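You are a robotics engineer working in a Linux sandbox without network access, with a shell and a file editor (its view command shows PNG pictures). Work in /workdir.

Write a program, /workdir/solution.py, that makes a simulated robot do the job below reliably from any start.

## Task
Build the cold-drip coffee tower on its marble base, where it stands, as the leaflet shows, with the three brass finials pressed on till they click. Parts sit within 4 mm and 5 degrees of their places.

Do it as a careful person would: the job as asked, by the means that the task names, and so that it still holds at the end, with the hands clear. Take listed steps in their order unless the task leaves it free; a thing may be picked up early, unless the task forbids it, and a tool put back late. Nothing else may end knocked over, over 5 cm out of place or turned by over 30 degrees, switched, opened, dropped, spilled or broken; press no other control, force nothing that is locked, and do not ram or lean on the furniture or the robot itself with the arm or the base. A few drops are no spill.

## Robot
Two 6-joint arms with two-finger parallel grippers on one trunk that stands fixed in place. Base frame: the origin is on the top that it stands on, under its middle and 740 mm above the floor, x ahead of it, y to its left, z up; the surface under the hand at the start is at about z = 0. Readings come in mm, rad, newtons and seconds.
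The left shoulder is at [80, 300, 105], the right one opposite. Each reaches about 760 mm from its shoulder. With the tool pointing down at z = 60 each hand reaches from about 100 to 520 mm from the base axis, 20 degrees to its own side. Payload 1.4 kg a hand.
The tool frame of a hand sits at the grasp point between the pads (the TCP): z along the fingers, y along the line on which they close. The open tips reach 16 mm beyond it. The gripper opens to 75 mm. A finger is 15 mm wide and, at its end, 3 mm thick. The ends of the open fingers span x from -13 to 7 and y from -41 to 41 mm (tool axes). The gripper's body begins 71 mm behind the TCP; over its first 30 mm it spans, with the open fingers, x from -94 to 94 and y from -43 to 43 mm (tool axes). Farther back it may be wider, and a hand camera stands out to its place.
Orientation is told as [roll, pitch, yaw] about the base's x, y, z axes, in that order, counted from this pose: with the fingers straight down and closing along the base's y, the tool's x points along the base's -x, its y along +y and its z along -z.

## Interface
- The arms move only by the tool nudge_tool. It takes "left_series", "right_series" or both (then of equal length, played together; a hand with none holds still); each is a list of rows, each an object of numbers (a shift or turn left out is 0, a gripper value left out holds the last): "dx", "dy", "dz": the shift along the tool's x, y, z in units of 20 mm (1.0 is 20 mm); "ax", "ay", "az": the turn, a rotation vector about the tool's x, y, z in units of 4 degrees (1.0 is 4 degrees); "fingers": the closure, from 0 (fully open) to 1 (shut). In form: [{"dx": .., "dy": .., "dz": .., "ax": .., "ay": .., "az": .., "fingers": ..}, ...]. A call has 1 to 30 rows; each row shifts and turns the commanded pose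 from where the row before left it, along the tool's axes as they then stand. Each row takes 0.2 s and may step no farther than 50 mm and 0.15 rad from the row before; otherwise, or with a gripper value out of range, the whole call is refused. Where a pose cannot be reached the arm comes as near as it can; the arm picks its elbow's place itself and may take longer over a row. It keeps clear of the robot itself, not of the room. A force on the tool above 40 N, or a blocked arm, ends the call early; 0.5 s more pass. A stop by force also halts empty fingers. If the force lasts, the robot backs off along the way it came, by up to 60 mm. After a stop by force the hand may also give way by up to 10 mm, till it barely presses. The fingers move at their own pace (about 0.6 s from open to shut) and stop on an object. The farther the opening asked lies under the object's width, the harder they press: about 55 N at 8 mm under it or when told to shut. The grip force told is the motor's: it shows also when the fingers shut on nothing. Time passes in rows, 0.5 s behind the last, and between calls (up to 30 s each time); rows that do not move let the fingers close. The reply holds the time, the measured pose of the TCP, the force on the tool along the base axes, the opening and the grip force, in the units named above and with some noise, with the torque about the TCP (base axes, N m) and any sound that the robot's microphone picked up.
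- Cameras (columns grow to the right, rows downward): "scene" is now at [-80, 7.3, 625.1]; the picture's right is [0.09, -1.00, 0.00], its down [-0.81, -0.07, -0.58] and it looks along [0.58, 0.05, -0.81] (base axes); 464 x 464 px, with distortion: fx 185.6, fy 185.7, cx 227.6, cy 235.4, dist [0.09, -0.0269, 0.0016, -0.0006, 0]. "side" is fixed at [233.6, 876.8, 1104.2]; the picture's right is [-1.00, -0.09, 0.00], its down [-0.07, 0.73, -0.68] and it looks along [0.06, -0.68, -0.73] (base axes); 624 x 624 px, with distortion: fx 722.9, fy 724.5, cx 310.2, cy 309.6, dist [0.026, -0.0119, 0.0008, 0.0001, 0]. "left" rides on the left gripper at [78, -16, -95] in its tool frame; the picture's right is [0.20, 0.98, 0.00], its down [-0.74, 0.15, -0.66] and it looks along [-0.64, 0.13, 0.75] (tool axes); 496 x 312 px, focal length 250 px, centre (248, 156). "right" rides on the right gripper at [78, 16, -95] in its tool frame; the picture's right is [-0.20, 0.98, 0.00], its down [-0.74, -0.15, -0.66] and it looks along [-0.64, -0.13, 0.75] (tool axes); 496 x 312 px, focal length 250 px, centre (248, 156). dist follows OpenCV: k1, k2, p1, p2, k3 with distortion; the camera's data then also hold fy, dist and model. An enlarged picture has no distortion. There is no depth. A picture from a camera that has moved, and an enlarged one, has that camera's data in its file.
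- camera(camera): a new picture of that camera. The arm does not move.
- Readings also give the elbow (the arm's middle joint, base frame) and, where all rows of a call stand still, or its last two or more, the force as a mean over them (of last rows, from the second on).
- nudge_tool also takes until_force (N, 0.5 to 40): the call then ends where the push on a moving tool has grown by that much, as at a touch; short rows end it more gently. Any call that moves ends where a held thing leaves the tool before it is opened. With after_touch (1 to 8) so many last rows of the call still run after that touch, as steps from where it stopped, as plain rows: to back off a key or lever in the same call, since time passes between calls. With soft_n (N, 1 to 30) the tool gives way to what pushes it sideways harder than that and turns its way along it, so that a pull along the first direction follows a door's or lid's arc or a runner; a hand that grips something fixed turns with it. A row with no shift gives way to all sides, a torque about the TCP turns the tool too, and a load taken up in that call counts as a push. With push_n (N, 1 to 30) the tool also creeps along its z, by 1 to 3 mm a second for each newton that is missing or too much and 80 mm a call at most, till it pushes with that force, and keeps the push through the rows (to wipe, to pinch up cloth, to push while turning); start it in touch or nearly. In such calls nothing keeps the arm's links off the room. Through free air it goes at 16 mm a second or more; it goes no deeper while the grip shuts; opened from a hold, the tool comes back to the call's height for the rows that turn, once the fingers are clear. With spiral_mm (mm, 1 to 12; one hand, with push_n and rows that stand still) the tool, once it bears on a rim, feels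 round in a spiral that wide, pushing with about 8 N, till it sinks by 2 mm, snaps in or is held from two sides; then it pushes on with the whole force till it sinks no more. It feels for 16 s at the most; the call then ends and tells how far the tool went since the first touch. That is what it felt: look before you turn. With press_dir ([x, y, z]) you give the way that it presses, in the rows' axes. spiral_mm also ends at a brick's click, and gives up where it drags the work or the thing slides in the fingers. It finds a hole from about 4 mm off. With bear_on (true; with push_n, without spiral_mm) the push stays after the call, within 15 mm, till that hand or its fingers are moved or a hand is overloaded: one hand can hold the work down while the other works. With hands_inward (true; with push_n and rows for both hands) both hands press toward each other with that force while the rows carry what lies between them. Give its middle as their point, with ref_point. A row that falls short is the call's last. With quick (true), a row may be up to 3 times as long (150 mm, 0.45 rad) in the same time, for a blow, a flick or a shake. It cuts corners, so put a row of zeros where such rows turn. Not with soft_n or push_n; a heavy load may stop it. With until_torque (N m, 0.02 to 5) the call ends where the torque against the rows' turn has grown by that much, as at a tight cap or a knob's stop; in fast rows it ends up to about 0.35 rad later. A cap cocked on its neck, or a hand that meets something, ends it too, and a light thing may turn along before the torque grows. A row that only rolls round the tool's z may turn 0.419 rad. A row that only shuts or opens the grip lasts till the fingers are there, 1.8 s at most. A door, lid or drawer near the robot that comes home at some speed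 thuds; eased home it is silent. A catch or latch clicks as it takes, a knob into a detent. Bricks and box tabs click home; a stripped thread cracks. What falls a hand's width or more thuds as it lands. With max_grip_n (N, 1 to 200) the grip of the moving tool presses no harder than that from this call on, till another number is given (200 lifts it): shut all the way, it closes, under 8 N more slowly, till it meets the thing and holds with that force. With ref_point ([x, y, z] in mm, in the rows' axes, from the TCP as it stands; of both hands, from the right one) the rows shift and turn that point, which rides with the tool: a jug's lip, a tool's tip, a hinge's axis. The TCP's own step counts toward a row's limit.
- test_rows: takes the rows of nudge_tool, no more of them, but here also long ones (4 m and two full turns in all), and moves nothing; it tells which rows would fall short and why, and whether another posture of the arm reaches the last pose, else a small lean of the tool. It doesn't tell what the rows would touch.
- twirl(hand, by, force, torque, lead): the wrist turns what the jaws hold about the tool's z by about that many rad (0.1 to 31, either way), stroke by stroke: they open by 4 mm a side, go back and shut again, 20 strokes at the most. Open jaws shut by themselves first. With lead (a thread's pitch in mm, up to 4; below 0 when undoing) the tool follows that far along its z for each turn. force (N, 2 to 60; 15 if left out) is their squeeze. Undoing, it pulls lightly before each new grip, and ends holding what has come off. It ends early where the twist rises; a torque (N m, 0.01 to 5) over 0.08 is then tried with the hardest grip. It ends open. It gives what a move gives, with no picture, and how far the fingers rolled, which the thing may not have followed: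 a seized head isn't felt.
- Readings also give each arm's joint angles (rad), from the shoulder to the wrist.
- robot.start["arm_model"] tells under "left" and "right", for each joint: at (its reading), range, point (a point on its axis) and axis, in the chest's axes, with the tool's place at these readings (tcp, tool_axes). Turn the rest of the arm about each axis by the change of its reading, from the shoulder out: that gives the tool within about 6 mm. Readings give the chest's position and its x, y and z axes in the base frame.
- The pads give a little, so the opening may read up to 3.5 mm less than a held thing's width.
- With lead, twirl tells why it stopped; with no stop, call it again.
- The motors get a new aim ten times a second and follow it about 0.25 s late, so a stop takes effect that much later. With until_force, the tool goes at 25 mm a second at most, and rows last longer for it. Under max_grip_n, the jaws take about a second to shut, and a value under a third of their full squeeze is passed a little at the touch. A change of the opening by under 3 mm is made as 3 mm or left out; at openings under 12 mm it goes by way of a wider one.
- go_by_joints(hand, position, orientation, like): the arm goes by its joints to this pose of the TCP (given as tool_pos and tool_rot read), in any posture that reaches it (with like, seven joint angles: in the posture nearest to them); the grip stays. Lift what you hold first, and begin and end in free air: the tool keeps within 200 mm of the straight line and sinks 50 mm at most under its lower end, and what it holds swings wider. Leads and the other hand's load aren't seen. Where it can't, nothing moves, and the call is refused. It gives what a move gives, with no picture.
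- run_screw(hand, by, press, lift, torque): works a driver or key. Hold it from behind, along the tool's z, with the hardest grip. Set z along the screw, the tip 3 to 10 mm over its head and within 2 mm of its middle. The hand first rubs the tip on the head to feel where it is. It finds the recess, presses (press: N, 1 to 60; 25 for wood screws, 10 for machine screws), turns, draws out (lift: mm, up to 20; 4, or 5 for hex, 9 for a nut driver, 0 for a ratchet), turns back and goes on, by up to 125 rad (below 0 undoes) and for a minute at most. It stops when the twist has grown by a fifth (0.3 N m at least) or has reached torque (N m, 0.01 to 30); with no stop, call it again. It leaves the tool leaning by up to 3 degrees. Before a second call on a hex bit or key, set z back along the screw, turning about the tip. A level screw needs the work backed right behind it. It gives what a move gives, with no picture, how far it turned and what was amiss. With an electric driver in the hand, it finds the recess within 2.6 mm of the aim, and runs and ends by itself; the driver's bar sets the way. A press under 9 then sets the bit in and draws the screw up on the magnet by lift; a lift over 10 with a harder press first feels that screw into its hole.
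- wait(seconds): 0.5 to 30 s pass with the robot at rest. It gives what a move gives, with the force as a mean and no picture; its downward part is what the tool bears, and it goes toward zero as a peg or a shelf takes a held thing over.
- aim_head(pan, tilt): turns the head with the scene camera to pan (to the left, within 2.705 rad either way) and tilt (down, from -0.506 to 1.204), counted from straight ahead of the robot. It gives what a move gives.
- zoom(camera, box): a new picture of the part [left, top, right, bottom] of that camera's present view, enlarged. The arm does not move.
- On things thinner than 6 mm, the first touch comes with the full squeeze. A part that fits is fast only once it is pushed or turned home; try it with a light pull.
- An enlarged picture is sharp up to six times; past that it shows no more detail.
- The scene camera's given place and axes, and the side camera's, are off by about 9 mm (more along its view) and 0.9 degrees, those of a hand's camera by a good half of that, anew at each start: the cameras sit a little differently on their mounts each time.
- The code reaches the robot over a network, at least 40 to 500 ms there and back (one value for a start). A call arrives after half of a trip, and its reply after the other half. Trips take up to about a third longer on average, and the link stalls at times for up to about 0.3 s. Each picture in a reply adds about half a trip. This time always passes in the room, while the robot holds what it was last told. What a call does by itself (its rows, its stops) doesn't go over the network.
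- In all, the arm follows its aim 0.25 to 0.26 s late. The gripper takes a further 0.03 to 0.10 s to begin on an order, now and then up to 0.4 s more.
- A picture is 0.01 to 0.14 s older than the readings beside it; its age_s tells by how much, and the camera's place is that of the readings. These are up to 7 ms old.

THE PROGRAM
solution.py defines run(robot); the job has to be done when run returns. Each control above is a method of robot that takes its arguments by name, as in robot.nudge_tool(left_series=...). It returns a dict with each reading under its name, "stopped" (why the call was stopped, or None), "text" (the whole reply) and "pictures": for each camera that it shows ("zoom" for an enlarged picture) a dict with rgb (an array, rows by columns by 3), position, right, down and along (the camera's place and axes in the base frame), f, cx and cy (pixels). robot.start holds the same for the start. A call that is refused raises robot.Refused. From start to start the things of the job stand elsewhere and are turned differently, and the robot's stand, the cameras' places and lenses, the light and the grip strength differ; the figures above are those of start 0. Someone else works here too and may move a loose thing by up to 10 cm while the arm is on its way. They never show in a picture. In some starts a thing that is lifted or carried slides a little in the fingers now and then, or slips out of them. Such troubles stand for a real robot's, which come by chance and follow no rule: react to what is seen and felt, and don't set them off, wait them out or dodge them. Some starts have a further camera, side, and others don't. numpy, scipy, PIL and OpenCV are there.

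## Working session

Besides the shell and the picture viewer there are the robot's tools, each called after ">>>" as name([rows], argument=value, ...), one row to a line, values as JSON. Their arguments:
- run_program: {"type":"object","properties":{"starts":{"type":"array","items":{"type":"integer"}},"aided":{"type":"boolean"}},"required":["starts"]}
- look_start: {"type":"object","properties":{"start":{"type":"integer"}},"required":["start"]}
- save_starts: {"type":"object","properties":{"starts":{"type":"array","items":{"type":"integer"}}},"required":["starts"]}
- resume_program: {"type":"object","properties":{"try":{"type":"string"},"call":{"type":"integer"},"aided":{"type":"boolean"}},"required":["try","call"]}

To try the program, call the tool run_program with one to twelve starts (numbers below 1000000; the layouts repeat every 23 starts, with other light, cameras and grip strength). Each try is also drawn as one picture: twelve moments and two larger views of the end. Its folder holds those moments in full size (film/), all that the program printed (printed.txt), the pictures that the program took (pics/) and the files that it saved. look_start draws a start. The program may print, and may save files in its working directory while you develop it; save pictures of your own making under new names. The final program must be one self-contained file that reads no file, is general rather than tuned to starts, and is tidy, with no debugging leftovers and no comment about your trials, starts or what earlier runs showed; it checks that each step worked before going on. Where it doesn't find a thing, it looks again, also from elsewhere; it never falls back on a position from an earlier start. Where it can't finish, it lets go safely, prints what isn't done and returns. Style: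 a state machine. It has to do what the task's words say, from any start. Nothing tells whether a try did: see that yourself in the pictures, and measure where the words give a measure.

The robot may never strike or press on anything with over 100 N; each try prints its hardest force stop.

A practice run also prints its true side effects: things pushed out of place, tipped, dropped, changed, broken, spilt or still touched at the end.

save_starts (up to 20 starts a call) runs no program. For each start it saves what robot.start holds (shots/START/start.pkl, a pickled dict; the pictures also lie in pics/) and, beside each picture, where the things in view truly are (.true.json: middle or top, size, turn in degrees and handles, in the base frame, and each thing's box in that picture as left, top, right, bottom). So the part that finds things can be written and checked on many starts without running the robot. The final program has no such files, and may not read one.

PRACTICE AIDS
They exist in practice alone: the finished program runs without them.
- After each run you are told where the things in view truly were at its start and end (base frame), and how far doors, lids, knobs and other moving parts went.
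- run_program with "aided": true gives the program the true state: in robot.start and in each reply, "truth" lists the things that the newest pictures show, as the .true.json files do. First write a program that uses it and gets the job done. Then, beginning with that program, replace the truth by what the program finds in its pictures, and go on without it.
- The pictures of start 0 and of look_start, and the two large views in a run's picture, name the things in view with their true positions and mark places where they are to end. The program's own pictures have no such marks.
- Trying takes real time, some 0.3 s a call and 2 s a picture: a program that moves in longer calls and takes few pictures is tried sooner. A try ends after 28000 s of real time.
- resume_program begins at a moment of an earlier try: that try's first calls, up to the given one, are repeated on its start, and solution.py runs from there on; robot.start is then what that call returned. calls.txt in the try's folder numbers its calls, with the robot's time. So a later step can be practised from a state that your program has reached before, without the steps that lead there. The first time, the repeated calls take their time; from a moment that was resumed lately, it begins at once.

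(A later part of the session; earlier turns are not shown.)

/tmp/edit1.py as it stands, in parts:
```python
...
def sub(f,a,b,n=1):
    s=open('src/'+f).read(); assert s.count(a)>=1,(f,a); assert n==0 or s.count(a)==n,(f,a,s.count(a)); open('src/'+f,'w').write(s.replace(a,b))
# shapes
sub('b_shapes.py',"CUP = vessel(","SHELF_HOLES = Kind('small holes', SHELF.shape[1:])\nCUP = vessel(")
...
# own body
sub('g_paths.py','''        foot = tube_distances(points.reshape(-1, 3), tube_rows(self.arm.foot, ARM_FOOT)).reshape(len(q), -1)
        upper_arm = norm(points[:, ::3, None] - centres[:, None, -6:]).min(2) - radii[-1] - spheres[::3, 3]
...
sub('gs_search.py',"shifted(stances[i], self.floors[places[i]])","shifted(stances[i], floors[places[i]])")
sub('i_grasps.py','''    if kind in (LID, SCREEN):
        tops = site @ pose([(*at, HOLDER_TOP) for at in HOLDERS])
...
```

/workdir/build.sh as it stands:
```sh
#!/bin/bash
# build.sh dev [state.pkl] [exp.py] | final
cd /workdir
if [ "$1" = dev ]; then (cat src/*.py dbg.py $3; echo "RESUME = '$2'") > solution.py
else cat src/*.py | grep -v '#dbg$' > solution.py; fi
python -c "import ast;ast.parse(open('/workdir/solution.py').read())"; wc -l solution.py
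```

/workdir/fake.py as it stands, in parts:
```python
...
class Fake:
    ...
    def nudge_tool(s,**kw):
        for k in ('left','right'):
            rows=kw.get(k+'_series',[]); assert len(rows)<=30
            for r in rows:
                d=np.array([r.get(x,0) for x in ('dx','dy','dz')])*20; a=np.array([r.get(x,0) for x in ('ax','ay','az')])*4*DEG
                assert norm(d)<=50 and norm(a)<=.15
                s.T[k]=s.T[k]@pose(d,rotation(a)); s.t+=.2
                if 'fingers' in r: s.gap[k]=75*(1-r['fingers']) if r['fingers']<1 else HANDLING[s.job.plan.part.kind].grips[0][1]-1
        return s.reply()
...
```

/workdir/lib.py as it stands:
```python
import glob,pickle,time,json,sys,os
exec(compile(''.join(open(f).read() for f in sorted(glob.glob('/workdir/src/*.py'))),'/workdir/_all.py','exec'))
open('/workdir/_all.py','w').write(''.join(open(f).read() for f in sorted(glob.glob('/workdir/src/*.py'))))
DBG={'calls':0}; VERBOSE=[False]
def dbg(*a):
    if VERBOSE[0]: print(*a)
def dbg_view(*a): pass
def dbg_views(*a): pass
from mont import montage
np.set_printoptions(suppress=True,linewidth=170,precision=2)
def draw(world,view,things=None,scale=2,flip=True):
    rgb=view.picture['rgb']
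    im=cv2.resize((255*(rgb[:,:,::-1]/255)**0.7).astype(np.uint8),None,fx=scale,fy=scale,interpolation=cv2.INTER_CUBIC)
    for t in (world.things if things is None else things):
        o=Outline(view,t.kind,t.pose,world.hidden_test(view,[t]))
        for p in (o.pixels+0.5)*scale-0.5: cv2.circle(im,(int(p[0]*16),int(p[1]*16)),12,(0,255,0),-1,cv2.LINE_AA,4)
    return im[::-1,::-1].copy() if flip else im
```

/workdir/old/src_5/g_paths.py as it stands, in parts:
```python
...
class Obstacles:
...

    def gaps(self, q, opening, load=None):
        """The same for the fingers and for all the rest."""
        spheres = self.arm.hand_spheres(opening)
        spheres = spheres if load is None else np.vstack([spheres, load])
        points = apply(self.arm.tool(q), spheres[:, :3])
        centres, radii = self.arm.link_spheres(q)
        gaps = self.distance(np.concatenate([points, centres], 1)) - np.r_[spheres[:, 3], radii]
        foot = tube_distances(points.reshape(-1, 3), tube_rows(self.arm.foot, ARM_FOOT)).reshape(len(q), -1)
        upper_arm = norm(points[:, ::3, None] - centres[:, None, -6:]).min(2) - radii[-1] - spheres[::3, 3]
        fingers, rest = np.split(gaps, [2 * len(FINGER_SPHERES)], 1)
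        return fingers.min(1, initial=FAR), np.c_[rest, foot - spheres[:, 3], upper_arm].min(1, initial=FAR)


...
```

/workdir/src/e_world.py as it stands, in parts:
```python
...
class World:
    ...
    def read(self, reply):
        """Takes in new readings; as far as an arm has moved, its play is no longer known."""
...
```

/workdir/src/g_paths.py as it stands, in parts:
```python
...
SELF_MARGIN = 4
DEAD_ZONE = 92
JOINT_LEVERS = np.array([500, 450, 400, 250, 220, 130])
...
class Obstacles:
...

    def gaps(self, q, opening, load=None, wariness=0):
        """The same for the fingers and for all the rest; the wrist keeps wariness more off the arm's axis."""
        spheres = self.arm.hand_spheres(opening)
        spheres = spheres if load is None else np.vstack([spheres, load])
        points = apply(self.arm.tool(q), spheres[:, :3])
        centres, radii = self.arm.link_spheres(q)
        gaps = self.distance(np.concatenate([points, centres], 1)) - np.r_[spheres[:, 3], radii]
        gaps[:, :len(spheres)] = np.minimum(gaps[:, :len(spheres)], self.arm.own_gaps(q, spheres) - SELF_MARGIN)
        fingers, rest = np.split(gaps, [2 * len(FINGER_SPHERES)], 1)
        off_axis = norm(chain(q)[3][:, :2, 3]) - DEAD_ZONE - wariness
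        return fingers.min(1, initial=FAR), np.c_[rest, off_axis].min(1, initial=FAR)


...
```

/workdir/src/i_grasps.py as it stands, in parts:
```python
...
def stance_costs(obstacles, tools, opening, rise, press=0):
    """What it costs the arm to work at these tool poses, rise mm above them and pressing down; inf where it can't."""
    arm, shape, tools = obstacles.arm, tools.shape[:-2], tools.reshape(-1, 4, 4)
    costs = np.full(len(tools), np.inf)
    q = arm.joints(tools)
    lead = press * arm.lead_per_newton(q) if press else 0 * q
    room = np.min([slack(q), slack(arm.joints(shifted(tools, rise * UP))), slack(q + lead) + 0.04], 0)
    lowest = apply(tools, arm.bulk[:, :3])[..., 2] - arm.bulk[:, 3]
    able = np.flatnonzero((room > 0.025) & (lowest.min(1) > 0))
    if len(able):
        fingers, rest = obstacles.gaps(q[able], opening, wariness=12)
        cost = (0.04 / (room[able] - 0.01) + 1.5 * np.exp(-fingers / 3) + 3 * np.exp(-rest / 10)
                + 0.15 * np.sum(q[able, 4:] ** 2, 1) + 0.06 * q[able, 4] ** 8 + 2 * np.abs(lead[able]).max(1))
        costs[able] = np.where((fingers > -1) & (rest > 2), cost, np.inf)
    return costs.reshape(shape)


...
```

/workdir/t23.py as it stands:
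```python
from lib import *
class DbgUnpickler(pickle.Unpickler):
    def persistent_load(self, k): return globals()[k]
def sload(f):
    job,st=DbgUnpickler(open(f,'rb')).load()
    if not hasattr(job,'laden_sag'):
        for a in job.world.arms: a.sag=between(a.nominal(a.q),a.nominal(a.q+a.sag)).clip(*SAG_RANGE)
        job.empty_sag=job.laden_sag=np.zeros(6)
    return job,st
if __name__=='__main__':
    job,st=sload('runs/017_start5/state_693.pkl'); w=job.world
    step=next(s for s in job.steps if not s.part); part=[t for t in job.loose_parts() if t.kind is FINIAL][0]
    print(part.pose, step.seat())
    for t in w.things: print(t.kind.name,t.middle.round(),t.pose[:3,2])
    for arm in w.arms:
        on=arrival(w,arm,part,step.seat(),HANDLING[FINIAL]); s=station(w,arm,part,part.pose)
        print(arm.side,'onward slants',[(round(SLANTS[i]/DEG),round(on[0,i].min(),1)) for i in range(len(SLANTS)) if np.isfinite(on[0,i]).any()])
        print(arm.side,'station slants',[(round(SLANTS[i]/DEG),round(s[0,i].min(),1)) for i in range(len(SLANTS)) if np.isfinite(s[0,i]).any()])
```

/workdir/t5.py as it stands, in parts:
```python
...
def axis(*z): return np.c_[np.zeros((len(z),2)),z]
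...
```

```bash
cd /workdir && grep -h "SETBACK" runs/02[01]_*/log.txt | sed 's/[0-9] / /' | sort | uniq -c | sort -rn | head -30; for r in 021_start55 021_start53; do n=$(grep -n "SETBACK long post" runs/$r/log.txt | head -1 | cut -d: -f1); echo == $r; sed -n "$((n-30)),$((n+32))p" runs/$r/log.txt | grep -v "steer\|^\[" | cut -c1-130; done
```

```text
     10 SETBACK finial  no grasp serves
      5 SETBACK lid what is to bear the part is not as it was
      5 SETBACK finial  the left hand was stopped
      5 SETBACK finial  the left arm was stopped on its way
      5 SETBACK finial  the left arm has no free way
      4 SETBACK long post  the part does not go into its place
      3 SETBACK lid the left arm has no free way
      2 SETBACK upper shelf the right arm was stopped on its way
      2 SETBACK finial  the right arm was stopped on its way
      1 SETBACK water tank the right arm was stopped on its way
      1 SETBACK upper shelf the right hand was stopped
      1 SETBACK upper shelf the part does not go into its place
      1 SETBACK upper shelf the left hand was stopped
      1 SETBACK upper shelf the left arm was stopped on its way
      1 SETBACK short post  what is to bear the part is not as it was
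      1 SETBACK lid the part is not where it was
      1 SETBACK filter disc the part is not where it was
      1 SETBACK drip screen the right arm was stopped on its way
      1 SETBACK carafe the left arm was stopped on its way
== 021_start55
   v095 l lock 0.78 long:0.88
   gap 17.6 for 18.6
   v096 l lock 0.75 long:0.82
   in hand [ 0.2 -0.2 -0.2] [-0.2 -1.3  0.3] gap 17.6
   v097 l lock 0.78 marble:0.77 long:0.78
   v098 r lock 0.79 marble:0.76 long:0.84
   offset [ 1.2  0.9 24.4] [0.6 0.6 0.4] F [-0.05  0.39 -0.79] doubt 0.32
   v099 l lock 0.76 marble:0.73 long:0.79
   v100 r lock 0.79 marble:0.75 long:0.86
   offset [-0.9 -0.3 16.7] [ 0.1  0.4 -0.1] F [ 0.43 -0.44 -0.33] doubt 0.27
   aim 8.2 reads [-0.  -0.6  9.6] [-0.1 -0.1 -0. ] F [-0.1  1.1  0.8]
   aim 3.2 reads [ 1.3 -0.5  9.2] [-0.2 -0.7  0. ] F [-1.  2.  4.]
   aim -1.8 reads [ 3.5 -2.   8.6] [-0.7 -1.4 -0.1] F [-3.7  1.2  4.6]
   push 0.75 reads [ 0.3  0.7 10.5] [ 0.3 -0.1  0.2] F [ 0.  -0.7  0.6]
   push 1.5 reads [-1.7 -0.3 10.5] [ 0.   0.7 -0.2] F [0.3 0.3 1.8]
   push 3 reads [-2.5  1.  10.1] [ 0.3  0.6 -0.1] F [-0.5  0.   3.3]
   push 4.5 reads [-3.1  1.7  9.7] [0.7 0.7 0.3] F [-0.6 -0.1  3.7]
   push 6 reads [-4.   2.5  9.4] [ 0.7  1.  -0. ] F [0.6 0.1 5.4]
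SETBACK long post 2 the part does not go into its place
   v101 l lock 0.77 long:0.77
   v102 l lock 0.78 marble:0.75 long:0.80
   v103 r lock 0.79 marble:0.79 long:0.88
   offset [-2.   0.7 22.1] [ 1.3  3.1 -1.8] F [-0.65  0.05 -0.77] doubt 0.39
   v104 l lock 0.78 marble:0.71 long:0.80
   v105 r lock 0.78 marble:0.78 long:0.88
   offset [ 0.3  1.6 16.9] [0.3 0.1 0.1] F [ 0.65 -0.21 -0.19] doubt 0.34
   aim 8.8 reads [ 1.1 -0.8 10.8] [-0.2 -0.4 -0.2] F [-0.1 -0.3 -0.2]
   aim 3.8 reads [ 1.3 -0.7  9.1] [-0.1 -0.5  0. ] F [-2.3  1.3  4.3]
   aim -1.2 reads [ 3.6 -1.7  8.7] [-0.6 -1.3  0. ] F [-3.1  1.7  4.4]
   push 0.75 reads [-0.2 -0.8 10.4] [-0.2  0.   0.1] F [-0.9 -0.6 -0.2]
   push 1.5 reads [-2.6 -1.  10.4] [ 0.1  1.  -0.3] F [0.  0.4 0.7]
   push 3 reads [-3.2  0.3 10.1] [0.4 0.7 0. ] F [-0.1 -0.3  2.4]
   push 4.5 reads [-3.7  1.5  9.5] [0.4 1.1 0.2] F [-0.2  0.3  3.6]
   push 6 reads [-4.5  1.2  9.2] [ 0.4  1.1 -0.1] F [-0.8  0.7  4.8]
SETBACK long post 2 the part does not go into its place
   v106 l lock 0.77 long:0.79
   v107 l lock 0.76 long:0.79 marble:0.78
   v108 r lock 0.75 long:0.84 marble:0.78
   offset [-1.4 -1.8 24. ] [0.7 1.6 2.7] F [-0.17  0.22 -0.3 ] doubt 0.30
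== 021_start53
   gap 17.8 for 18.6
   v060 l lock 0.78 long:0.73
   in hand [ 1.5 -0.3  0.2] [-0.1 -2.2 -0.2] gap 17.6
   v061 l lock 0.75 long:0.69 marble:0.77
   WIDE long post 0.33 0.76 [ 2.6 -4.5 -1.3] [7.1 3.9 0.3]
   v062 r lock 0.77 marble:0.73 long:0.76
   offset [ 2.6 -1.9 20.6] [ 1.7 -2.1 -0. ] F [-0.01  0.04 -0.08] doubt 0.64
   v063 l lock 0.73 marble:0.71 long:0.76
   v064 r lock 0.77 marble:0.73 long:0.86
   offset [-1.1  0.4 15.2] [-2.   1.4 11. ] F [-0.44  0.12 -0.61] doubt 0.25
   aim 8.9 reads [ 0.9 -1.  11.3] [-0.1 -0.2  0. ] F [ 0.1  0.4 -0.2]
   aim 3.9 reads [ 1.1 -1.7 10.7] [-0.3 -0.3 -0.1] F [-1.3  0.9  4.1]
   aim -1.1 reads [ 2.8 -3.3 10.2] [-1.  -0.9 -0.3] F [-2.4  1.9  4.8]
   push 0.75 reads [ 0.8 -0.  11.2] [0.4 0.  0.4] F [ 1.1 -0.2  0.5]
   push 1.5 reads [-1.3  0.6 11. ] [0.4 0.3 0.1] F [ 0.5 -0.6  0.6]
   push 3 reads [-1.8  1.  10.7] [ 0.3  0.5 -0.1] F [-0.9 -0.5  1.5]
   push 4.5 reads [-2.7  1.1 10.1] [0.4 0.6 0. ] F [-0.2  0.9  3.5]
   push 6 reads [-3.1  1.4  9.8] [0.7 0.7 0.3] F [-0.3 -1.   4.6]
SETBACK long post 2 the part does not go into its place
   v065 l lock 0.78 long:0.79
   v066 l lock 0.79 long:0.76 marble:0.75
   v067 r lock 0.73 marble:0.78 long:0.85
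   offset [-0.7  1.1 25.8] [ 1.   1.4 -0.4] F [-0.22  0.4  -0.27] doubt 0.49
   v068 l lock 0.76 marble:0.78 long:0.76
   v069 r lock 0.74 marble:0.78 long:0.85
   offset [-0.9  0.1 15. ] [0.5 0.2 0. ] F [ 0.75 -0.29 -0.2 ] doubt 0.41
   aim 8.8 reads [ 0.7 -1.2 10.8] [-0.3 -0.4 -0.1] F [0.1 0.1 0.2]
   aim 3.8 reads [ 3.4 -2.2 10.7] [-0.7 -0.9  0.1] F [-0.3  0.   0.4]
   aim -1.2 reads [ 5.3 -4.3 10.1] [-1.3 -1.5  0. ] F [-0.6  0.6  1.8]
   push 0.75 reads [-0.3  1.   9.3] [0.4 0.4 0.3] F [ 1.2 -0.4 -1.4]
   push 1.5 reads [-2.7  2.7  3.1] [1.  1.1 0.2] F [ 1.8 -0.6 -1.3]
   push 1.5 reads [-2.8  2.2  1. ] [0.8 1.  0. ] F [ 1.  -1.3 -0.3]
   push 1.5 reads [-2.4  3.2 -0.1] [0.9 0.9 0.3] F [ 0.6  0.  -1.1]
   v070 l lock 0.77 marble:0.77 long:0.77
   v071 r lock 0.74 marble:0.77 long:0.87
   offset [-0.3  0.4 -0.7] [-0.5 -0.5 -1.6] F [ 0.66 -0.28  0.1 ] doubt 0.45
   v072 l lock 0.74 marble:0.76 long:0.87
   v073 r lock 0.75 marble:0.77 long:0.87
   offset [ 0.2  0.7 -0.8] [ 0.1  0.4 -0. ] F [ 0.45 -0.51  0.13] doubt 0.43
lower shelf left cost 0.6 slant 40 from [349. 272.  25.] [ 0. -0.  1.] rest False
```

```bash
cd /workdir && for pat in "short post . what is to bear" "upper shelf the right hand was stopped" "upper shelf the left hand was stopped" "upper shelf the part does not go"; do f=$(grep -l "SETBACK $pat" runs/02[01]_*/log.txt | head -1); n=$(grep -n "SETBACK $pat" $f | head -1 | cut -d: -f1); echo == $f; sed -n "$((n-10)),$((n+8))p" $f | grep -v "^\[" | cut -c1-170; done
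```

```text
== runs/020_start63/log.txt
   v120 l lock 0.85 short:0.62
   v121 r lock 0.78 short:0.75 shelf:0.73 long:0.24
   offset [ 1.6 -2.1 30.6] [-0.8 -0.9 -0.5] F [-0.46  0.21  0.8 ] doubt 0.63
   steer [ -0.4   1.  -13.6] [0.8 0.9 0.5]
   steer [ -2.8   3.6 -13.6] [1.5 2.  0.5]
   v122 l lock 0.83 short:0.63
   v123 r lock 0.79 short:0.73 shelf:0.66 long:0.30
   offset [ 3.6 -3.7 30.2] [-1.4 -1.6  0. ] F [-1.48  0.42  1.71] doubt 0.58
SETBACK short post 1 what is to bear the part is not as it was
   v124 l lock None short:0.65
   v125 l lock 0.84 short:0.64
   WIDE short post 0.66 0.86 [  2.   -0.2 -19.1] [-2.3 -2.7 -0. ]
   v126 r lock 0.76 shelf:0.83 short:0.86
   offset [ 5.4 -3.1 11.8] [-2.7 -2.8 -0.2] F [ 0.84 -0.47  1.18] doubt 2.11
   v127 r lock 0.84 shelf:0.87 short:0.87
== runs/021_start53/log.txt
   v155 r lock 0.78 shelf:0.85 water:0.80 lid:0.79
   steer [ 0.6 -0.8  2.1] [ 0.4 -0.2 -0.2]
   steer [ 12.1   2.2 -18.7] [ 0.4 -0.2 -0.2]
   v156 r lock 0.79 shelf:0.83
   steer [  7.8   1.6 -12.3] [-0.1 -0.2  0.2]
   steer [0.5 0.3 0.7] [-0.2 -0.2  0. ]
   gap 54.0 for 57
   steer [ 0.  0. 35.] [0. 0. 0.]
   !! stopped in row 7 (right hand): the held thing left the tool; the commanded pose is now the measured one {} []
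SETBACK upper shelf the right hand was stopped
   set_586 3
   trial shelf [35, 26, 26, 26, 25, 0] colour 0.46 (array([ 343., -273.,   26.]), array([0., 0., 1.]))
   v157 r lock 0.79 shelf:0.85
   v158 r lock 0.76 shelf:0.82
   v159 r lock 0.8 shelf:0.82
== runs/020_start64/log.txt
   steer [ 3.   1.8 -3.3] [ 0.1 -0.2  0.1]
   steer [0.7 0.2 0.9] [ 0.  -0.1  0. ]
   steer [  7.7  -7.1 -20.9] [ 0.  -0.1  0. ]
   v169 l lock 0.8 shelf:0.83
   steer [  5.1  -5.5 -14.9] [-0.2  0.1 -0.1]
   steer [ 0.5  0.  -1.1] [ 0.   0.3 -0.2]
   gap 53.9 for 57
   steer [ 0.  0. 35.] [0. 0. 0.]
   steer [ 1.7 -2.8 10.8] [-1.2 -0.9  0.2]
   !! stopped in row 3 (left hand): the held thing left the tool; the commanded pose is now the measured one {} []
SETBACK upper shelf the left hand was stopped
   set_616 3
   trial shelf [36, 27, 27, 27, 27, 0] colour 0.49 (array([ 319., -177.,   26.]), array([-0., -0.,  1.]))
   v170 r lock 0.79 shelf:0.84
   v171 r lock 0.79 shelf:0.82
   v172 r lock 0.79 shelf:0.83
== runs/020_start68/log.txt
   steer [-0.3  0.1 -4.2] [ 0.1  0.1 -0.1]
   steer [ 0.3 -0.2 -1. ] [0.4 0.  0.1]
   aim 19.8 reads [-0.3 -1.1 20.9] [-0.3 -0.1 -0.2] F [ 0.1 -1.5  0.4]
   aim 14.8 reads [ 0.6 -1.  20.7] [-0.6 -0.8 -0.1] F [ 0.1 -0.9  1.1]
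   aim 9.8 reads [ 2.4 -2.7 20.7] [-1.3 -1.6 -0.2] F [-1.1  0.9 -0.9]
   push 0.75 reads [-0.  -1.4 21.1] [0.3 0.6 0. ] F [ 0.1 -0.5 -0.5]
   push 1.5 reads [-1.1 -1.3 21.1] [0.4 0.8 0. ] F [ 0.5 -0.3  0.9]
   push 3 reads [-1.1 -0.5 20.8] [0.4 0.6 0.1] F [-0.1  0.3  0.6]
   push 4.5 reads [-0.2 -1.3 20.2] [0.4 0.8 0.1] F [ 1.1 -0.5  2.7]
   push 6 reads [ 0.1 -1.  20. ] [0.6 0.8 0.2] F [-0.1 -0.5  3.9]
SETBACK upper shelf the part does not go into its place
   v189 l lock 0.79 shelf:0.86
   v190 l lock 0.7 shelf:0.84 mat:0.70
   steer [ -0.3  -0.1 -12.5] [ 0.3 -0.  -0.2]
   steer [-0.2 -1.2 -3.7] [ 0.4  0.1 -0.1]
   v191 l lock 0.75 shelf:0.82 mat:0.75
```

```bash
cd /workdir && cat > /tmp/e12.py <<'E'
exec(open('/tmp/edit1.py').read().split('# shapes')[0])
sub('g_paths.py','''    def gaps(self, q, opening, load=None, wariness=0):
        """The same for the fingers and for all the rest; the wrist keeps wariness more off the arm's axis."""''','''    def gaps(self, q, opening, load=None):
        """The same for the fingers and for all the rest; the wrist also has to keep off the arm's axis."""''')
sub('g_paths.py',' - DEAD_ZONE - wariness',' - DEAD_ZONE')
sub('g_paths.py','DEAD_ZONE = 92','DEAD_ZONE = 98')
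sub('i_grasps.py',', wariness=12','',2)
E
python /tmp/e12.py; cat t34.py; timeout 560 python t34.py 021_start55 2>&1 | tail -22 | cut -c1-170
```

```text
src=open('fake.py').read(); exec(src[:src.rindex("if __name__")])
LOG=[]
def dbg(*a):
    if len(a)>2 and (str(a[2])=='cost' and (a[3]>3.2 or a[-1] is not False) or a[0]=='SETBACK'): print('  ',*a[:9],'' if a[0]=='SETBACK' or a[-1] is False else 'DETOUR',flush=True)
lib.dbg=dbg
route0=lib.route
def route(clearance,start,goal):
    r=route0(clearance,start,goal)
    if r is None: print('   NOWAY',start,goal,clearance(np.array([start,goal])),'line',clearance(line(start,goal))[::4].round())
    return r
lib.route=route
def inspect(self,thing):
    thing.sure=True
    if thing.kind is FINIAL and thing.middle[2]<10: thing.local=shifted(FINIAL.resting(np.array(83*DEG),np.array(2.5)),thing.middle*[1,1,0])
Eyes.inspect=inspect
for run in sys.argv[1:]:
    fs=sorted(glob.glob('runs/%s/state_*.pkl'%run),key=lambda f:int(f.split('_')[-1][:-4]))
    f=next(f for f in fs if sload(f)[0].steps); print(run,f); play(f,lambda s:0)
carafe: the fingers have missed the part
   SETBACK carafe the fingers have missed the part 
carafe: the fingers have missed the part
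   SETBACK carafe the fingers have missed the part 
carafe: the fingers have missed the part
   SETBACK carafe the fingers have missed the part 
carafe: the fingers have missed the part
   SETBACK carafe the fingers have missed the part 
carafe: the fingers have missed the part
   SETBACK carafe the fingers have missed the part 
carafe: the fingers have missed the part
   SETBACK carafe the fingers have missed the part 
carafe: the fingers have missed the part
   SETBACK carafe the fingers have missed the part 
carafe: the fingers have missed the part
   SETBACK carafe the fingers have missed the part 
carafe: the fingers have missed the part
   SETBACK carafe the fingers have missed the part 
carafe: the fingers have missed the part
   SETBACK carafe the fingers have missed the part 
Not done: carafe, long post 1, long post 3, long post 2, lower shelf, brew cup, filter disc, drip screen, short post 1, short post 2, short post 3, upper shelf, finial 1,
calls 90 time 427 cpu 9
```

```bash
cd /workdir && grep -n "grips" fake.py; sed -i 's/\.grips\[0\]\[1\]/.width/g' fake.py; timeout 560 python t34.py 021_start55 021_start90 2>&1 | tail -22 | cut -c1-170
```

```text
24:                if 'fingers' in r: s.gap[k]=75*(1-r['fingers']) if r['fingers']<1 else HANDLING[s.job.plan.part.kind].grips[0][1]-1
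021_start55 runs/021_start55/state_111.pkl
   finial 3 left cost 6.7 slant 45 from [125. 286.  12.] [-0.41  0.9   0.12] DETOUR
   lid left cost 3.4 slant 50 from [ 447. -229.   23.] [-0.02  0.04  1.  ] 
The tower is built.
calls 667 time 1587 cpu 92
021_start90 runs/021_start90/state_58.pkl
   drip screen left cost 3.5 slant 45 from [ 457. -240.   15.] [-0.08  0.09  0.99] 
The tower is built.
calls 618 time 1400 cpu 157
```

```bash
cd /workdir && cp -r src old/src_8 && ./build.sh dev; df -h /workdir | tail -1
```

```text
2391 solution.py
/dev/vda        252G  7.8G   74G  10% /
```

>>> run_program(starts=[75,78,113,72,76,101,98,73,87,70,84,69])

```text
start 75: the program ran to its end; ended at 1952 s after 1054 calls; force stops 0; side effects: none; picture: runs/025_start75/film.png
truly, at the start (base frame, mm): long post middle [308.0, 142.0, 79.0], turned -90.0 degrees; short post middle [308.0, -142.0, 71.0], turned -90.0 degrees; long post middle [362.0, 142.0, 79.0], turned -90.0 degrees; short post middle [362.0, -142.0, 71.0], turned -90.0 degrees; long post middle [416.0, 142.0, 79.0], turned -90.0 degrees; short post middle [416.0, -142.0, 71.0], turned -90.0 degrees; round shelf middle [360.0, 272.0, 25.0], turned -90.0 degrees; round shelf middle [357.0, -273.0, 25.0], turned -91.0 degrees; carafe middle [508.0, 160.0, 54.0], turned -90.0 degrees; brew cup middle [508.0, 255.0, 59.0], turned -90.0 degrees; water tank middle [479.0, -265.0, 36.0], turned -16.0 degrees; filter disc middle [504.0, 365.0, 32.0], turned 6.0 degrees; drip screen middle [508.0, -338.0, 19.0], turned -90.0 degrees; tank lid middle [574.0, -236.0, 21.0], turned 169.0 degrees; brass finial middle [301.0, 56.0, 21.0], turned 90.0 degrees; brass finial middle [250.0, 24.0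, 11.0], turned 39.0 degrees
truly, at the end (base frame, mm): long post middle [492.0, 0.0, 99.0], turned -90.0 degrees; short post middle [492.0, 0.0, 221.0], turned -79.0 degrees; long post middle [399.0, -54.0, 99.0], turned -87.0 degrees; short post middle [400.0, 53.0, 221.0], turned -80.0 degrees; long post middle [399.0, 53.0, 99.0], turned -121.0 degrees; short post middle [399.0, -53.0, 221.0], turned -78.0 degrees; round shelf middle [430.0, 0.0, 268.0], turned -90.0 degrees; round shelf middle [430.0, 0.0, 153.0], turned -90.0 degrees; carafe middle [430.0, -2.0, 74.0], turned -60.0 degrees; brew cup middle [431.0, -1.0, 171.0], turned -138.0 degrees; water tank middle [443.0, -204.0, 37.0], turned -139.0 degrees; filter disc middle [432.0, -1.0, 186.0], turned -31.0 degrees; drip screen middle [430.0, -1.0, 222.0], turned 0.0 degrees; tank lid middle [430.0, 0.0, 289.0], turned 152.0 degrees; brass finial middle [400.0, 53.0, 286.0], turned 102.0 degrees; brass finial middle [399.0, -53.0, 286.0], turned 165.0 degrees
drip screen: the right arm has no free way
water tank: what is to bear the part is not as it was
lid: the part is not where it was
lid: what is to bear the part is not as it was
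lid: what is to bear the part is not as it was
lid: what is to bear the part is not as it was
lid: what is to bear the part is not as it was
lid: what is to bear the part is not as it was
lid: the part is not where it was
Not done: lid

start 78: the program ran to its end; ended at 1693 s after 906 calls; force stops 0; side effects: none; picture: runs/025_start78/film.png
truly, at the start (base frame, mm): long post middle [255.0, 232.0, 79.0], turned -91.0 degrees; short post middle [258.0, -42.0, 71.0], turned -90.0 degrees; long post middle [324.0, 234.0, 79.0], turned -89.0 degrees; short post middle [312.0, -42.0, 71.0], turned -90.0 degrees; long post middle [366.0, 242.0, 79.0], turned -90.0 degrees; short post middle [366.0, -42.0, 71.0], turned -90.0 degrees; round shelf middle [310.0, 372.0, 25.0], turned -90.0 degrees; round shelf middle [310.0, -172.0, 25.0], turned -90.0 degrees; carafe middle [458.0, 260.0, 54.0], turned -90.0 degrees; brew cup middle [458.0, 355.0, 59.0], turned -90.0 degrees; water tank middle [458.0, -60.0, 68.0], turned -90.0 degrees; filter disc middle [459.0, 479.0, 30.0], turned -96.0 degrees; drip screen middle [571.0, -182.0, 11.0], turned -23.0 degrees; tank lid middle [461.0, -229.0, 25.0], turned -9.0 degrees; brass finial middle [139.0, 282.0, 11.0], turned -65.0 degrees; brass finial middle [192.0, 231.0, 11.0], turned 38.0 degrees
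truly, at the end (base frame, mm): long post middle [442.0, 100.0, 99.0], turned -121.0 degrees; short post middle [442.0, 100.0, 221.0], turned -72.0 degrees; long post middle [349.0, 46.0, 99.0], turned -105.0 degrees; short post middle [350.0, 154.0, 221.0], turned -75.0 degrees; long post middle [349.0, 154.0, 99.0], turned -103.0 degrees; short post middle [350.0, 46.0, 221.0], turned -74.0 degrees; round shelf middle [381.0, 100.0, 268.0], turned -90.0 degrees; round shelf middle [380.0, 100.0, 153.0], turned -90.0 degrees; carafe middle [379.0, 100.0, 74.0], turned 177.0 degrees; brew cup middle [381.0, 100.0, 171.0], turned -136.0 degrees; water tank middle [380.0, 101.0, 295.0], turned -58.0 degrees; filter disc middle [382.0, 100.0, 186.0], turned -156.0 degrees; tank lid middle [381.0, 100.0, 359.0], turned 21.0 degrees; brass finial middle [350.0, 46.0, 286.0], turned -177.0 degrees; brass finial middle [350.0, 154.0, 286.0], turned 118.0 degrees; brass finial middle [442.0, 100.0, 286.0], turned -82.0 degrees
carafe: the part is not where it was
long post 2: the part does not go into its place
long post 2: the part does not go into its place
The tower is built.

start 113: the program ran to its end; ended at 1511 s after 878 calls; force stops 0; side effects: none; picture: runs/025_start113/film.png
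truly, at the start (base frame, mm): long post middle [258.0, 242.0, 79.0], turned -90.0 degrees; short post middle [258.0, -42.0, 71.0], turned -90.0 degrees; long post middle [324.0, 234.0, 79.0], turned -89.0 degrees; short post middle [312.0, -42.0, 71.0], turned -90.0 degrees; long post middle [366.0, 242.0, 79.0], turned -90.0 degrees; short post middle [366.0, -42.0, 71.0], turned -90.0 degrees; round shelf middle [310.0, 372.0, 25.0], turned -90.0 degrees; round shelf middle [310.0, -172.0, 25.0], turned -90.0 degrees; carafe middle [458.0, 260.0, 54.0], turned -90.0 degrees; brew cup middle [511.0, 394.0, 45.0], turned -155.0 degrees; water tank middle [458.0, -60.0, 68.0], turned -90.0 degrees; filter disc middle [498.0, 486.0, 29.0], turned -147.0 degrees; drip screen middle [458.0, -238.0, 19.0], turned -90.0 degrees; tank lid middle [457.0, -149.0, 25.0], turned -90.0 degrees; brass finial middle [240.0, 124.0, 19.0], turned -41.0 degrees; brass finial middle [194.0, 42.0, 11.0], turned -2.0 degrees
truly, at the end (base frame, mm): long post middle [349.0, 47.0, 99.0], turned -134.0 degrees; short post middle [442.0, 101.0, 221.0], turned -75.0 degrees; long post middle [442.0, 100.0, 99.0], turned -117.0 degrees; short post middle [350.0, 153.0, 221.0], turned -91.0 degrees; long post middle [349.0, 154.0, 99.0], turned -106.0 degrees; short post middle [349.0, 47.0, 221.0], turned -59.0 degrees; round shelf middle [380.0, 100.0, 268.0], turned -90.0 degrees; round shelf middle [380.0, 100.0, 153.0], turned -90.0 degrees; carafe middle [380.0, 99.0, 74.0], turned -59.0 degrees; brew cup middle [382.0, 101.0, 171.0], turned 167.0 degrees; water tank middle [380.0, 100.0, 295.0], turned -59.0 degrees; filter disc middle [382.0, 101.0, 186.0], turned 153.0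 degrees; drip screen middle [382.0, 101.0, 222.0], turned 15.0 degrees; tank lid middle [380.0, 101.0, 359.0], turned -90.0 degrees; brass finial middle [349.0, 47.0, 286.0], turned -155.0 degrees; brass finial middle [442.0, 101.0, 286.0], turned 139.0 degrees
long post 2: the part does not go into its place
The tower is built.

start 72: the program ran to its end; ended at 672 s after 311 calls; force stops 0; side effects: none; picture: runs/025_start72/film.png
truly, at the start (base frame, mm): long post middle [308.0, 142.0, 79.0], turned -90.0 degrees; short post middle [308.0, -142.0, 71.0], turned -90.0 degrees; long post middle [362.0, 142.0, 79.0], turned -90.0 degrees; short post middle [362.0, -142.0, 71.0], turned -90.0 degrees; long post middle [416.0, 142.0, 79.0], turned -90.0 degrees; short post middle [416.0, -142.0, 71.0], turned -90.0 degrees; round shelf middle [360.0, 272.0, 25.0], turned -90.0 degrees; round shelf middle [360.0, -272.0, 25.0], turned -90.0 degrees; carafe middle [486.0, 168.0, 54.0], turned -180.0 degrees; brew cup middle [504.0, 334.0, 53.0], turned 17.0 degrees; water tank middle [508.0, -160.0, 68.0], turned -90.0 degrees; filter disc middle [572.0, 52.0, 29.0], turned -91.0 degrees; drip screen middle [486.0, -333.0, 19.0], turned -85.0 degrees; tank lid middle [532.0, -243.0, 25.0], turned 109.0 degrees; brass finial middle [242.0, 67.0, 11.0], turned 179.0 degrees; brass finial middle [236.0, 131.0, 11.0], turned -71.0 degrees
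truly, at the end (base frame, mm): long post middle [492.0, 0.0, 99.0], turned -90.0 degrees; short post middle [308.0, -142.0, 71.0], turned -90.0 degrees; long post middle [399.0, -54.0, 99.0], turned -90.0 degrees; short post middle [362.0, -142.0, 71.0], turned -90.0 degrees; long post middle [399.0, 54.0, 99.0], turned -118.0 degrees; short post middle [416.0, -142.0, 71.0], turned -90.0 degrees; round shelf middle [429.0, 0.0, 153.0], turned -90.0 degrees; round shelf middle [360.0, -272.0, 25.0], turned -90.0 degrees; carafe middle [431.0, -2.0, 74.0], turned -150.0 degrees; brew cup middle [443.0, 280.0, 37.0], turned -48.0 degrees; water tank middle [508.0, -160.0, 68.0], turned -90.0 degrees; filter disc middle [572.0, 52.0, 29.0], turned -91.0 degrees; drip screen middle [486.0, -333.0, 19.0], turned -85.0 degrees; tank lid middle [532.0, -243.0, 25.0], turned 109.0 degrees; brass finial middle [242.0, 67.0, 11.0], turned 179.0 degrees; brass finial middle [236.0, 131.0, 11.0], turned -71.0 degrees
brew cup: the part is not where it was
brew cup: no grasp serves
brew cup: no grasp serves
brew cup: no grasp serves
brew cup: no grasp serves
brew cup: no grasp serves
brew cup: no grasp serves
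brew cup: no grasp serves
brew cup: no grasp serves
Not done: brew cup, filter disc, drip screen, short post 1, short post 2, short post 3, upper shelf, finial 1, finial 2, finial 3, water tank, lid

start 76: the program ran to its end; ended at 1584 s after 859 calls; force stops 0; side effects: none; picture: runs/025_start76/film.png
truly, at the start (base frame, mm): long post middle [308.0, 142.0, 79.0], turned -90.0 degrees; short post middle [308.0, -142.0, 71.0], turned -90.0 degrees; long post middle [362.0, 142.0, 79.0], turned -90.0 degrees; short post middle [362.0, -142.0, 71.0], turned -90.0 degrees; long post middle [416.0, 142.0, 79.0], turned -90.0 degrees; short post middle [416.0, -142.0, 71.0], turned -90.0 degrees; round shelf middle [360.0, 272.0, 25.0], turned -90.0 degrees; round shelf middle [360.0, -272.0, 25.0], turned -90.0 degrees; carafe middle [508.0, 160.0, 54.0], turned -90.0 degrees; brew cup middle [564.0, 65.0, 45.0], turned 171.0 degrees; water tank middle [508.0, -160.0, 68.0], turned -90.0 degrees; filter disc middle [552.0, 342.0, 32.0], turned -60.0 degrees; drip screen middle [508.0, -338.0, 19.0], turned -90.0 degrees; tank lid middle [494.0, -253.0, 25.0], turned 25.0 degrees; brass finial middle [224.0, 183.0, 11.0], turned -13.0 degrees; brass finial middle [239.0, 2.0, 11.0], turned -175.0 degrees
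truly, at the end (base frame, mm): long post middle [492.0, 0.0, 99.0], turned -90.0 degrees; short post middle [492.0, 1.0, 221.0], turned -74.0 degrees; long post middle [399.0, -54.0, 99.0], turned -149.0 degrees; short post middle [399.0, 53.0, 221.0], turned -89.0 degrees; long post middle [399.0, 54.0, 99.0], turned -107.0 degrees; short post middle [399.0, -53.0, 221.0], turned -60.0 degrees; round shelf middle [430.0, 0.0, 153.0], turned -90.0 degrees; round shelf middle [430.0, 0.0, 268.0], turned -90.0 degrees; carafe middle [430.0, -2.0, 74.0], turned -61.0 degrees; brew cup middle [430.0, -1.0, 171.0], turned -178.0 degrees; water tank middle [431.0, 1.0, 295.0], turned -60.0 degrees; filter disc middle [429.0, -1.0, 186.0], turned -105.0 degrees; drip screen middle [431.0, 0.0, 222.0], turned 15.0 degrees; tank lid middle [430.0, 0.0, 359.0], turned 58.0 degrees; brass finial middle [399.0, -53.0, 286.0], turned -98.0 degrees; brass finial middle [399.0, 53.0, 286.0], turned 180.0 degrees
short post 2: the part is not in its place
The tower is built.

start 101: the simulator could not run this start; take another

start 98: the program ran to its end; ended at 1884 s after 989 calls; force stops 0; side effects: none; picture: runs/025_start98/film.png
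truly, at the start (base frame, mm): long post middle [308.0, 142.0, 79.0], turned -90.0 degrees; short post middle [308.0, -142.0, 71.0], turned -90.0 degrees; long post middle [362.0, 142.0, 79.0], turned -90.0 degrees; short post middle [362.0, -142.0, 71.0], turned -90.0 degrees; long post middle [416.0, 142.0, 79.0], turned -90.0 degrees; short post middle [416.0, -142.0, 71.0], turned -90.0 degrees; round shelf middle [360.0, 272.0, 25.0], turned -90.0 degrees; round shelf middle [357.0, -273.0, 25.0], turned -91.0 degrees; carafe middle [508.0, 160.0, 54.0], turned -90.0 degrees; brew cup middle [508.0, 255.0, 59.0], turned -90.0 degrees; water tank middle [479.0, -265.0, 36.0], turned -16.0 degrees; filter disc middle [504.0, 365.0, 32.0], turned 6.0 degrees; drip screen middle [508.0, -338.0, 19.0], turned -90.0 degrees; tank lid middle [574.0, -236.0, 21.0], turned 169.0 degrees; brass finial middle [301.0, 56.0, 21.0], turned 90.0 degrees; brass finial middle [250.0, 24.0, 11.0], turned 39.0 degrees
truly, at the end (base frame, mm): long post middle [493.0, 0.0, 99.0], turned -92.0 degrees; short post middle [483.0, 0.0, 231.0], turned -79.0 degrees; long post middle [399.0, -53.0, 99.0], turned -89.0 degrees; short post middle [393.0, 54.0, 222.0], turned -92.0 degrees; long post middle [400.0, 54.0, 99.0], turned -119.0 degrees; short post middle [392.0, -53.0, 222.0], turned -75.0 degrees; round shelf middle [417.0, 0.0, 272.0], turned -90.0 degrees; round shelf middle [431.0, 0.0, 153.0], turned -90.0 degrees; carafe middle [431.0, -2.0, 74.0], turned -61.0 degrees; brew cup middle [431.0, 0.0, 171.0], turned -146.0 degrees; water tank middle [81.0, 2.0, 28.0], turned 171.0 degrees; filter disc middle [429.0, 0.0, 186.0], turned -25.0 degrees; drip screen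 middle [432.0, 1.0, 222.0], turned -1.0 degrees; tank lid middle [575.0, -236.0, 21.0], turned 169.0 degrees; brass finial middle [385.0, 54.0, 287.0], turned 103.0 degrees; brass finial middle [385.0, -53.0, 287.0], turned 164.0 degrees
water tank: the part does not go into its place
water tank: the part does not go into its place
water tank: the part does not go into its place
water tank: the right arm was stopped on its way
water tank: the part has slipped out of the fingers
water tank: no grasp serves
water tank: no grasp serves
water tank: no grasp serves
water tank: no grasp serves
Not done: water tank, lid

start 73: the program ran to its end; ended at 1837 s after 984 calls; force stops 0; side effects: none; picture: runs/025_start73/film.png
truly, at the start (base frame, mm): long post middle [258.0, 242.0, 79.0], turned -90.0 degrees; short post middle [258.0, -42.0, 71.0], turned -90.0 degrees; long post middle [324.0, 234.0, 79.0], turned -89.0 degrees; short post middle [312.0, -42.0, 71.0], turned -90.0 degrees; long post middle [366.0, 242.0, 79.0], turned -90.0 degrees; short post middle [366.0, -42.0, 71.0], turned -90.0 degrees; round shelf middle [310.0, 372.0, 25.0], turned -90.0 degrees; round shelf middle [310.0, -172.0, 25.0], turned -90.0 degrees; carafe middle [458.0, 260.0, 54.0], turned -90.0 degrees; brew cup middle [458.0, 355.0, 59.0], turned -90.0 degrees; water tank middle [458.0, -60.0, 68.0], turned -90.0 degrees; filter disc middle [480.0, 457.0, 32.0], turned -29.0 degrees; drip screen middle [458.0, -238.0, 19.0], turned -90.0 degrees; tank lid middle [480.0, -143.0, 25.0], turned 24.0 degrees; brass finial middle [206.0, 270.0, 11.0], turned 10.0 degrees; brass finial middle [183.0, 115.0, 11.0], turned -55.0 degrees
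truly, at the end (base frame, mm): long post middle [349.0, 47.0, 99.0], turned -165.0 degrees; short post middle [442.0, 100.0, 221.0], turned -73.0 degrees; long post middle [442.0, 100.0, 99.0], turned -103.0 degrees; short post middle [349.0, 154.0, 221.0], turned -91.0 degrees; long post middle [349.0, 154.0, 99.0], turned -87.0 degrees; short post middle [349.0, 47.0, 221.0], turned -58.0 degrees; round shelf middle [380.0, 100.0, 153.0], turned -90.0 degrees; round shelf middle [380.0, 100.0, 268.0], turned -90.0 degrees; carafe middle [381.0, 99.0, 74.0], turned -93.0 degrees; brew cup middle [381.0, 99.0, 171.0], turned -131.0 degrees; water tank middle [379.0, 101.0, 295.0], turned -59.0 degrees; filter disc middle [381.0, 100.0, 186.0], turned -74.0 degrees; drip screen middle [381.0, 100.0, 222.0], turned 15.0 degrees; tank lid middle [378.0, 102.0, 359.0], turned 10.0 degrees; brass finial middle [349.0, 47.0, 286.0], turned -122.0 degrees; brass finial middle [442.0, 100.0, 286.0], turned -89.0 degrees
long post 2: the part does not go into its place
long post 2: the part does not go into its place
long post 2: the part does not go into its place
brew cup: the part does not go into its place
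The tower is built.

start 87: the program ran to its end; ended at 1788 s after 929 calls; force stops 0; side effects: none; picture: runs/025_start87/film.png
truly, at the start (base frame, mm): long post middle [258.0, 242.0, 79.0], turned -90.0 degrees; short post middle [258.0, -42.0, 71.0], turned -90.0 degrees; long post middle [324.0, 234.0, 79.0], turned -89.0 degrees; short post middle [312.0, -42.0, 71.0], turned -90.0 degrees; long post middle [366.0, 242.0, 79.0], turned -90.0 degrees; short post middle [366.0, -42.0, 71.0], turned -90.0 degrees; round shelf middle [310.0, 372.0, 25.0], turned -90.0 degrees; round shelf middle [310.0, -172.0, 25.0], turned -90.0 degrees; carafe middle [458.0, 260.0, 54.0], turned -90.0 degrees; brew cup middle [458.0, 355.0, 59.0], turned -90.0 degrees; water tank middle [458.0, -60.0, 68.0], turned -90.0 degrees; filter disc middle [472.0, 456.0, 32.0], turned -124.0 degrees; drip screen middle [456.0, -182.0, 19.0], turned -178.0 degrees; tank lid middle [580.0, -151.0, 17.0], turned 132.0 degrees; brass finial middle [180.0, 208.0, 11.0], turned -153.0 degrees; brass finial middle [185.0, 168.0, 11.0], turned 17.0 degrees
truly, at the end (base frame, mm): short post middle [442.0, 100.0, 221.0], turned -75.0 degrees; long post middle [349.0, 47.0, 99.0], turned -105.0 degrees; short post middle [350.0, 154.0, 221.0], turned -88.0 degrees; long post middle [349.0, 154.0, 99.0], turned -110.0 degrees; short post middle [349.0, 47.0, 221.0], turned -61.0 degrees; round shelf middle [380.0, 100.0, 153.0], turned -90.0 degrees; round shelf middle [380.0, 101.0, 268.0], turned -90.0 degrees; carafe middle [380.0, 100.0, 74.0], turned -90.0 degrees; brew cup middle [381.0, 99.0, 171.0], turned -134.0 degrees; water tank middle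 [381.0, 102.0, 295.0], turned -61.0 degrees; filter disc middle [382.0, 99.0, 186.0], turned -170.0 degrees; drip screen middle [381.0, 99.0, 222.0], turned -73.0 degrees; tank lid middle [382.0, 101.0, 359.0], turned 117.0 degrees; brass finial middle [442.0, 101.0, 286.0], turned 116.0 degrees; brass finial middle [349.0, 47.0, 286.0], turned -28.0 degrees; brass finial middle [350.0, 154.0, 286.0], turned -161.0 degrees
long post 2: the part does not go into its place
long post 2: the part does not go into its place
The tower is built.

start 70: the program ran to its end; ended at 1625 s after 806 calls; force stops 0; side effects: none; picture: runs/025_start70/film.png
truly, at the start (base frame, mm): long post middle [308.0, 92.0, 79.0], turned -90.0 degrees; short post middle [308.0, -192.0, 71.0], turned -90.0 degrees; long post middle [362.0, 92.0, 79.0], turned -90.0 degrees; short post middle [362.0, -192.0, 71.0], turned -90.0 degrees; long post middle [416.0, 92.0, 79.0], turned -90.0 degrees; short post middle [416.0, -192.0, 71.0], turned -90.0 degrees; round shelf middle [360.0, 222.0, 25.0], turned -90.0 degrees; round shelf middle [360.0, -322.0, 25.0], turned -90.0 degrees; carafe middle [501.0, 97.0, 54.0], turned -80.0 degrees; brew cup middle [508.0, 205.0, 59.0], turned -90.0 degrees; water tank middle [508.0, -210.0, 68.0], turned -90.0 degrees; filter disc middle [513.0, 329.0, 30.0], turned 81.0 degrees; drip screen middle [508.0, -388.0, 19.0], turned -90.0 degrees; tank lid middle [636.0, -363.0, 17.0], turned 141.0 degrees; brass finial middle [226.0, 83.0, 11.0], turned -128.0 degrees; brass finial middle [252.0, -66.0, 11.0], turned 20.0 degrees
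truly, at the end (base frame, mm): long post middle [492.0, -50.0, 99.0], turned -119.0 degrees; short post middle [492.0, -50.0, 221.0], turned -76.0 degrees; long post middle [399.0, -103.0, 99.0], turned -88.0 degrees; short post middle [399.0, 4.0, 221.0], turned -75.0 degrees; long post middle [399.0, 4.0, 99.0], turned -121.0 degrees; short post middle [399.0, -103.0, 221.0], turned -74.0 degrees; round shelf middle [430.0, -50.0, 268.0], turned -90.0 degrees; round shelf middle [430.0, -50.0, 153.0], turned -90.0 degrees; carafe middle [431.0, -49.0, 74.0], turned -126.0 degrees; brew cup middle [431.0, -50.0, 171.0], turned -126.0 degrees; water tank middle [431.0, -50.0, 295.0], turned -76.0 degrees; filter disc middle [430.0, -50.0, 186.0], turned -41.0 degrees; drip screen middle [431.0, -49.0, 222.0], turned 0.0 degrees; tank lid middle [430.0, -50.0, 359.0], turned -175.0 degrees; brass finial middle [492.0, -50.0, 286.0], turned 93.0 degrees; brass finial middle [399.0, -103.0, 286.0], turned 166.0 degrees
The tower is built.

start 84: the program ran to its end; ended at 1663 s after 848 calls; force stops 0; side effects: none; picture: runs/025_start84/film.png
truly, at the start (base frame, mm): long post middle [308.0, 192.0, 79.0], turned -90.0 degrees; short post middle [308.0, -92.0, 71.0], turned -90.0 degrees; long post middle [362.0, 192.0, 79.0], turned -90.0 degrees; short post middle [362.0, -92.0, 71.0], turned -90.0 degrees; long post middle [416.0, 192.0, 79.0], turned -90.0 degrees; short post middle [416.0, -92.0, 71.0], turned -90.0 degrees; round shelf middle [360.0, 322.0, 25.0], turned -90.0 degrees; round shelf middle [360.0, -222.0, 25.0], turned -90.0 degrees; carafe middle [512.0, 192.0, 54.0], turned 165.0 degrees; brew cup middle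 [508.0, 305.0, 59.0], turned -90.0 degrees; water tank middle [508.0, -110.0, 68.0], turned -90.0 degrees; filter disc middle [530.0, 417.0, 32.0], turned -163.0 degrees; drip screen middle [489.0, -282.0, 19.0], turned 10.0 degrees; tank lid middle [550.0, -195.0, 25.0], turned -105.0 degrees; brass finial middle [231.0, 278.0, 11.0], turned 129.0 degrees; brass finial middle [267.0, 165.0, 13.0], turned 135.0 degrees
truly, at the end (base frame, mm): long post middle [492.0, 50.0, 99.0], turned -106.0 degrees; short post middle [492.0, 50.0, 221.0], turned -76.0 degrees; long post middle [399.0, -3.0, 99.0], turned -105.0 degrees; short post middle [400.0, 104.0, 221.0], turned -89.0 degrees; long post middle [399.0, 104.0, 99.0], turned -92.0 degrees; short post middle [399.0, -3.0, 221.0], turned -64.0 degrees; round shelf middle [430.0, 50.0, 153.0], turned -90.0 degrees; round shelf middle [429.0, 50.0, 268.0], turned -90.0 degrees; carafe middle [430.0, 49.0, 74.0], turned -167.0 degrees; brew cup middle [429.0, 51.0, 171.0], turned -116.0 degrees; water tank middle [431.0, 50.0, 295.0], turned -57.0 degrees; filter disc middle [429.0, 50.0, 186.0], turned 152.0 degrees; drip screen middle [429.0, 50.0, 222.0], turned 115.0 degrees; tank lid middle [431.0, 50.0, 359.0], turned -103.0 degrees; brass finial middle [492.0, 50.0, 286.0], turned 105.0 degrees; brass finial middle [399.0, -3.0, 286.0], turned -101.0 degrees
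The tower is built.

start 69: the program ran to its end; ended at 1741 s after 822 calls; force stops 0; side effects: none; picture: runs/025_start69/film.png
truly, at the start (base frame, mm): long post middle [308.0, 192.0, 79.0], turned -90.0 degrees; short post middle [308.0, -92.0, 71.0], turned -90.0 degrees; long post middle [362.0, 192.0, 79.0], turned -90.0 degrees; short post middle [362.0, -92.0, 71.0], turned -90.0 degrees; long post middle [416.0, 192.0, 79.0], turned -90.0 degrees; short post middle [416.0, -92.0, 71.0], turned -90.0 degrees; round shelf middle [360.0, 322.0, 25.0], turned -90.0 degrees; round shelf middle [360.0, -222.0, 25.0], turned -90.0 degrees; carafe middle [508.0, 210.0, 54.0], turned -90.0 degrees; brew cup middle [508.0, 305.0, 59.0], turned -90.0 degrees; water tank middle [508.0, -110.0, 68.0], turned -90.0 degrees; filter disc middle [494.0, 381.0, 32.0], turned -47.0 degrees; drip screen middle [508.0, -288.0, 19.0], turned -90.0 degrees; tank lid middle [632.0, -222.0, 17.0], turned 76.0 degrees; brass finial middle [237.0, 236.0, 11.0], turned 116.0 degrees; brass finial middle [242.0, 112.0, 11.0], turned 6.0 degrees
truly, at the end (base frame, mm): long post middle [492.0, 50.0, 99.0], turned -89.0 degrees; short post middle [492.0, 49.0, 221.0], turned -76.0 degrees; long post middle [399.0, -4.0, 99.0], turned -120.0 degrees; short post middle [400.0, 103.0, 221.0], turned -89.0 degrees; long post middle [399.0, 103.0, 99.0], turned -106.0 degrees; short post middle [400.0, -3.0, 221.0], turned -61.0 degrees; round shelf middle [430.0, 50.0, 153.0], turned -90.0 degrees; round shelf middle [430.0, 50.0, 268.0], turned -90.0 degrees; carafe middle [430.0, 49.0, 74.0], turned -60.0 degrees; brew cup middle [431.0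, 49.0, 171.0], turned -120.0 degrees; water tank middle [431.0, 50.0, 295.0], turned -59.0 degrees; filter disc middle [430.0, 48.0, 186.0], turned -91.0 degrees; drip screen middle [431.0, 49.0, 222.0], turned 15.0 degrees; tank lid middle [431.0, 50.0, 359.0], turned 92.0 degrees; brass finial middle [492.0, 49.0, 286.0], turned 117.0 degrees; brass finial middle [400.0, 103.0, 286.0], turned 120.0 degrees
The tower is built.
```

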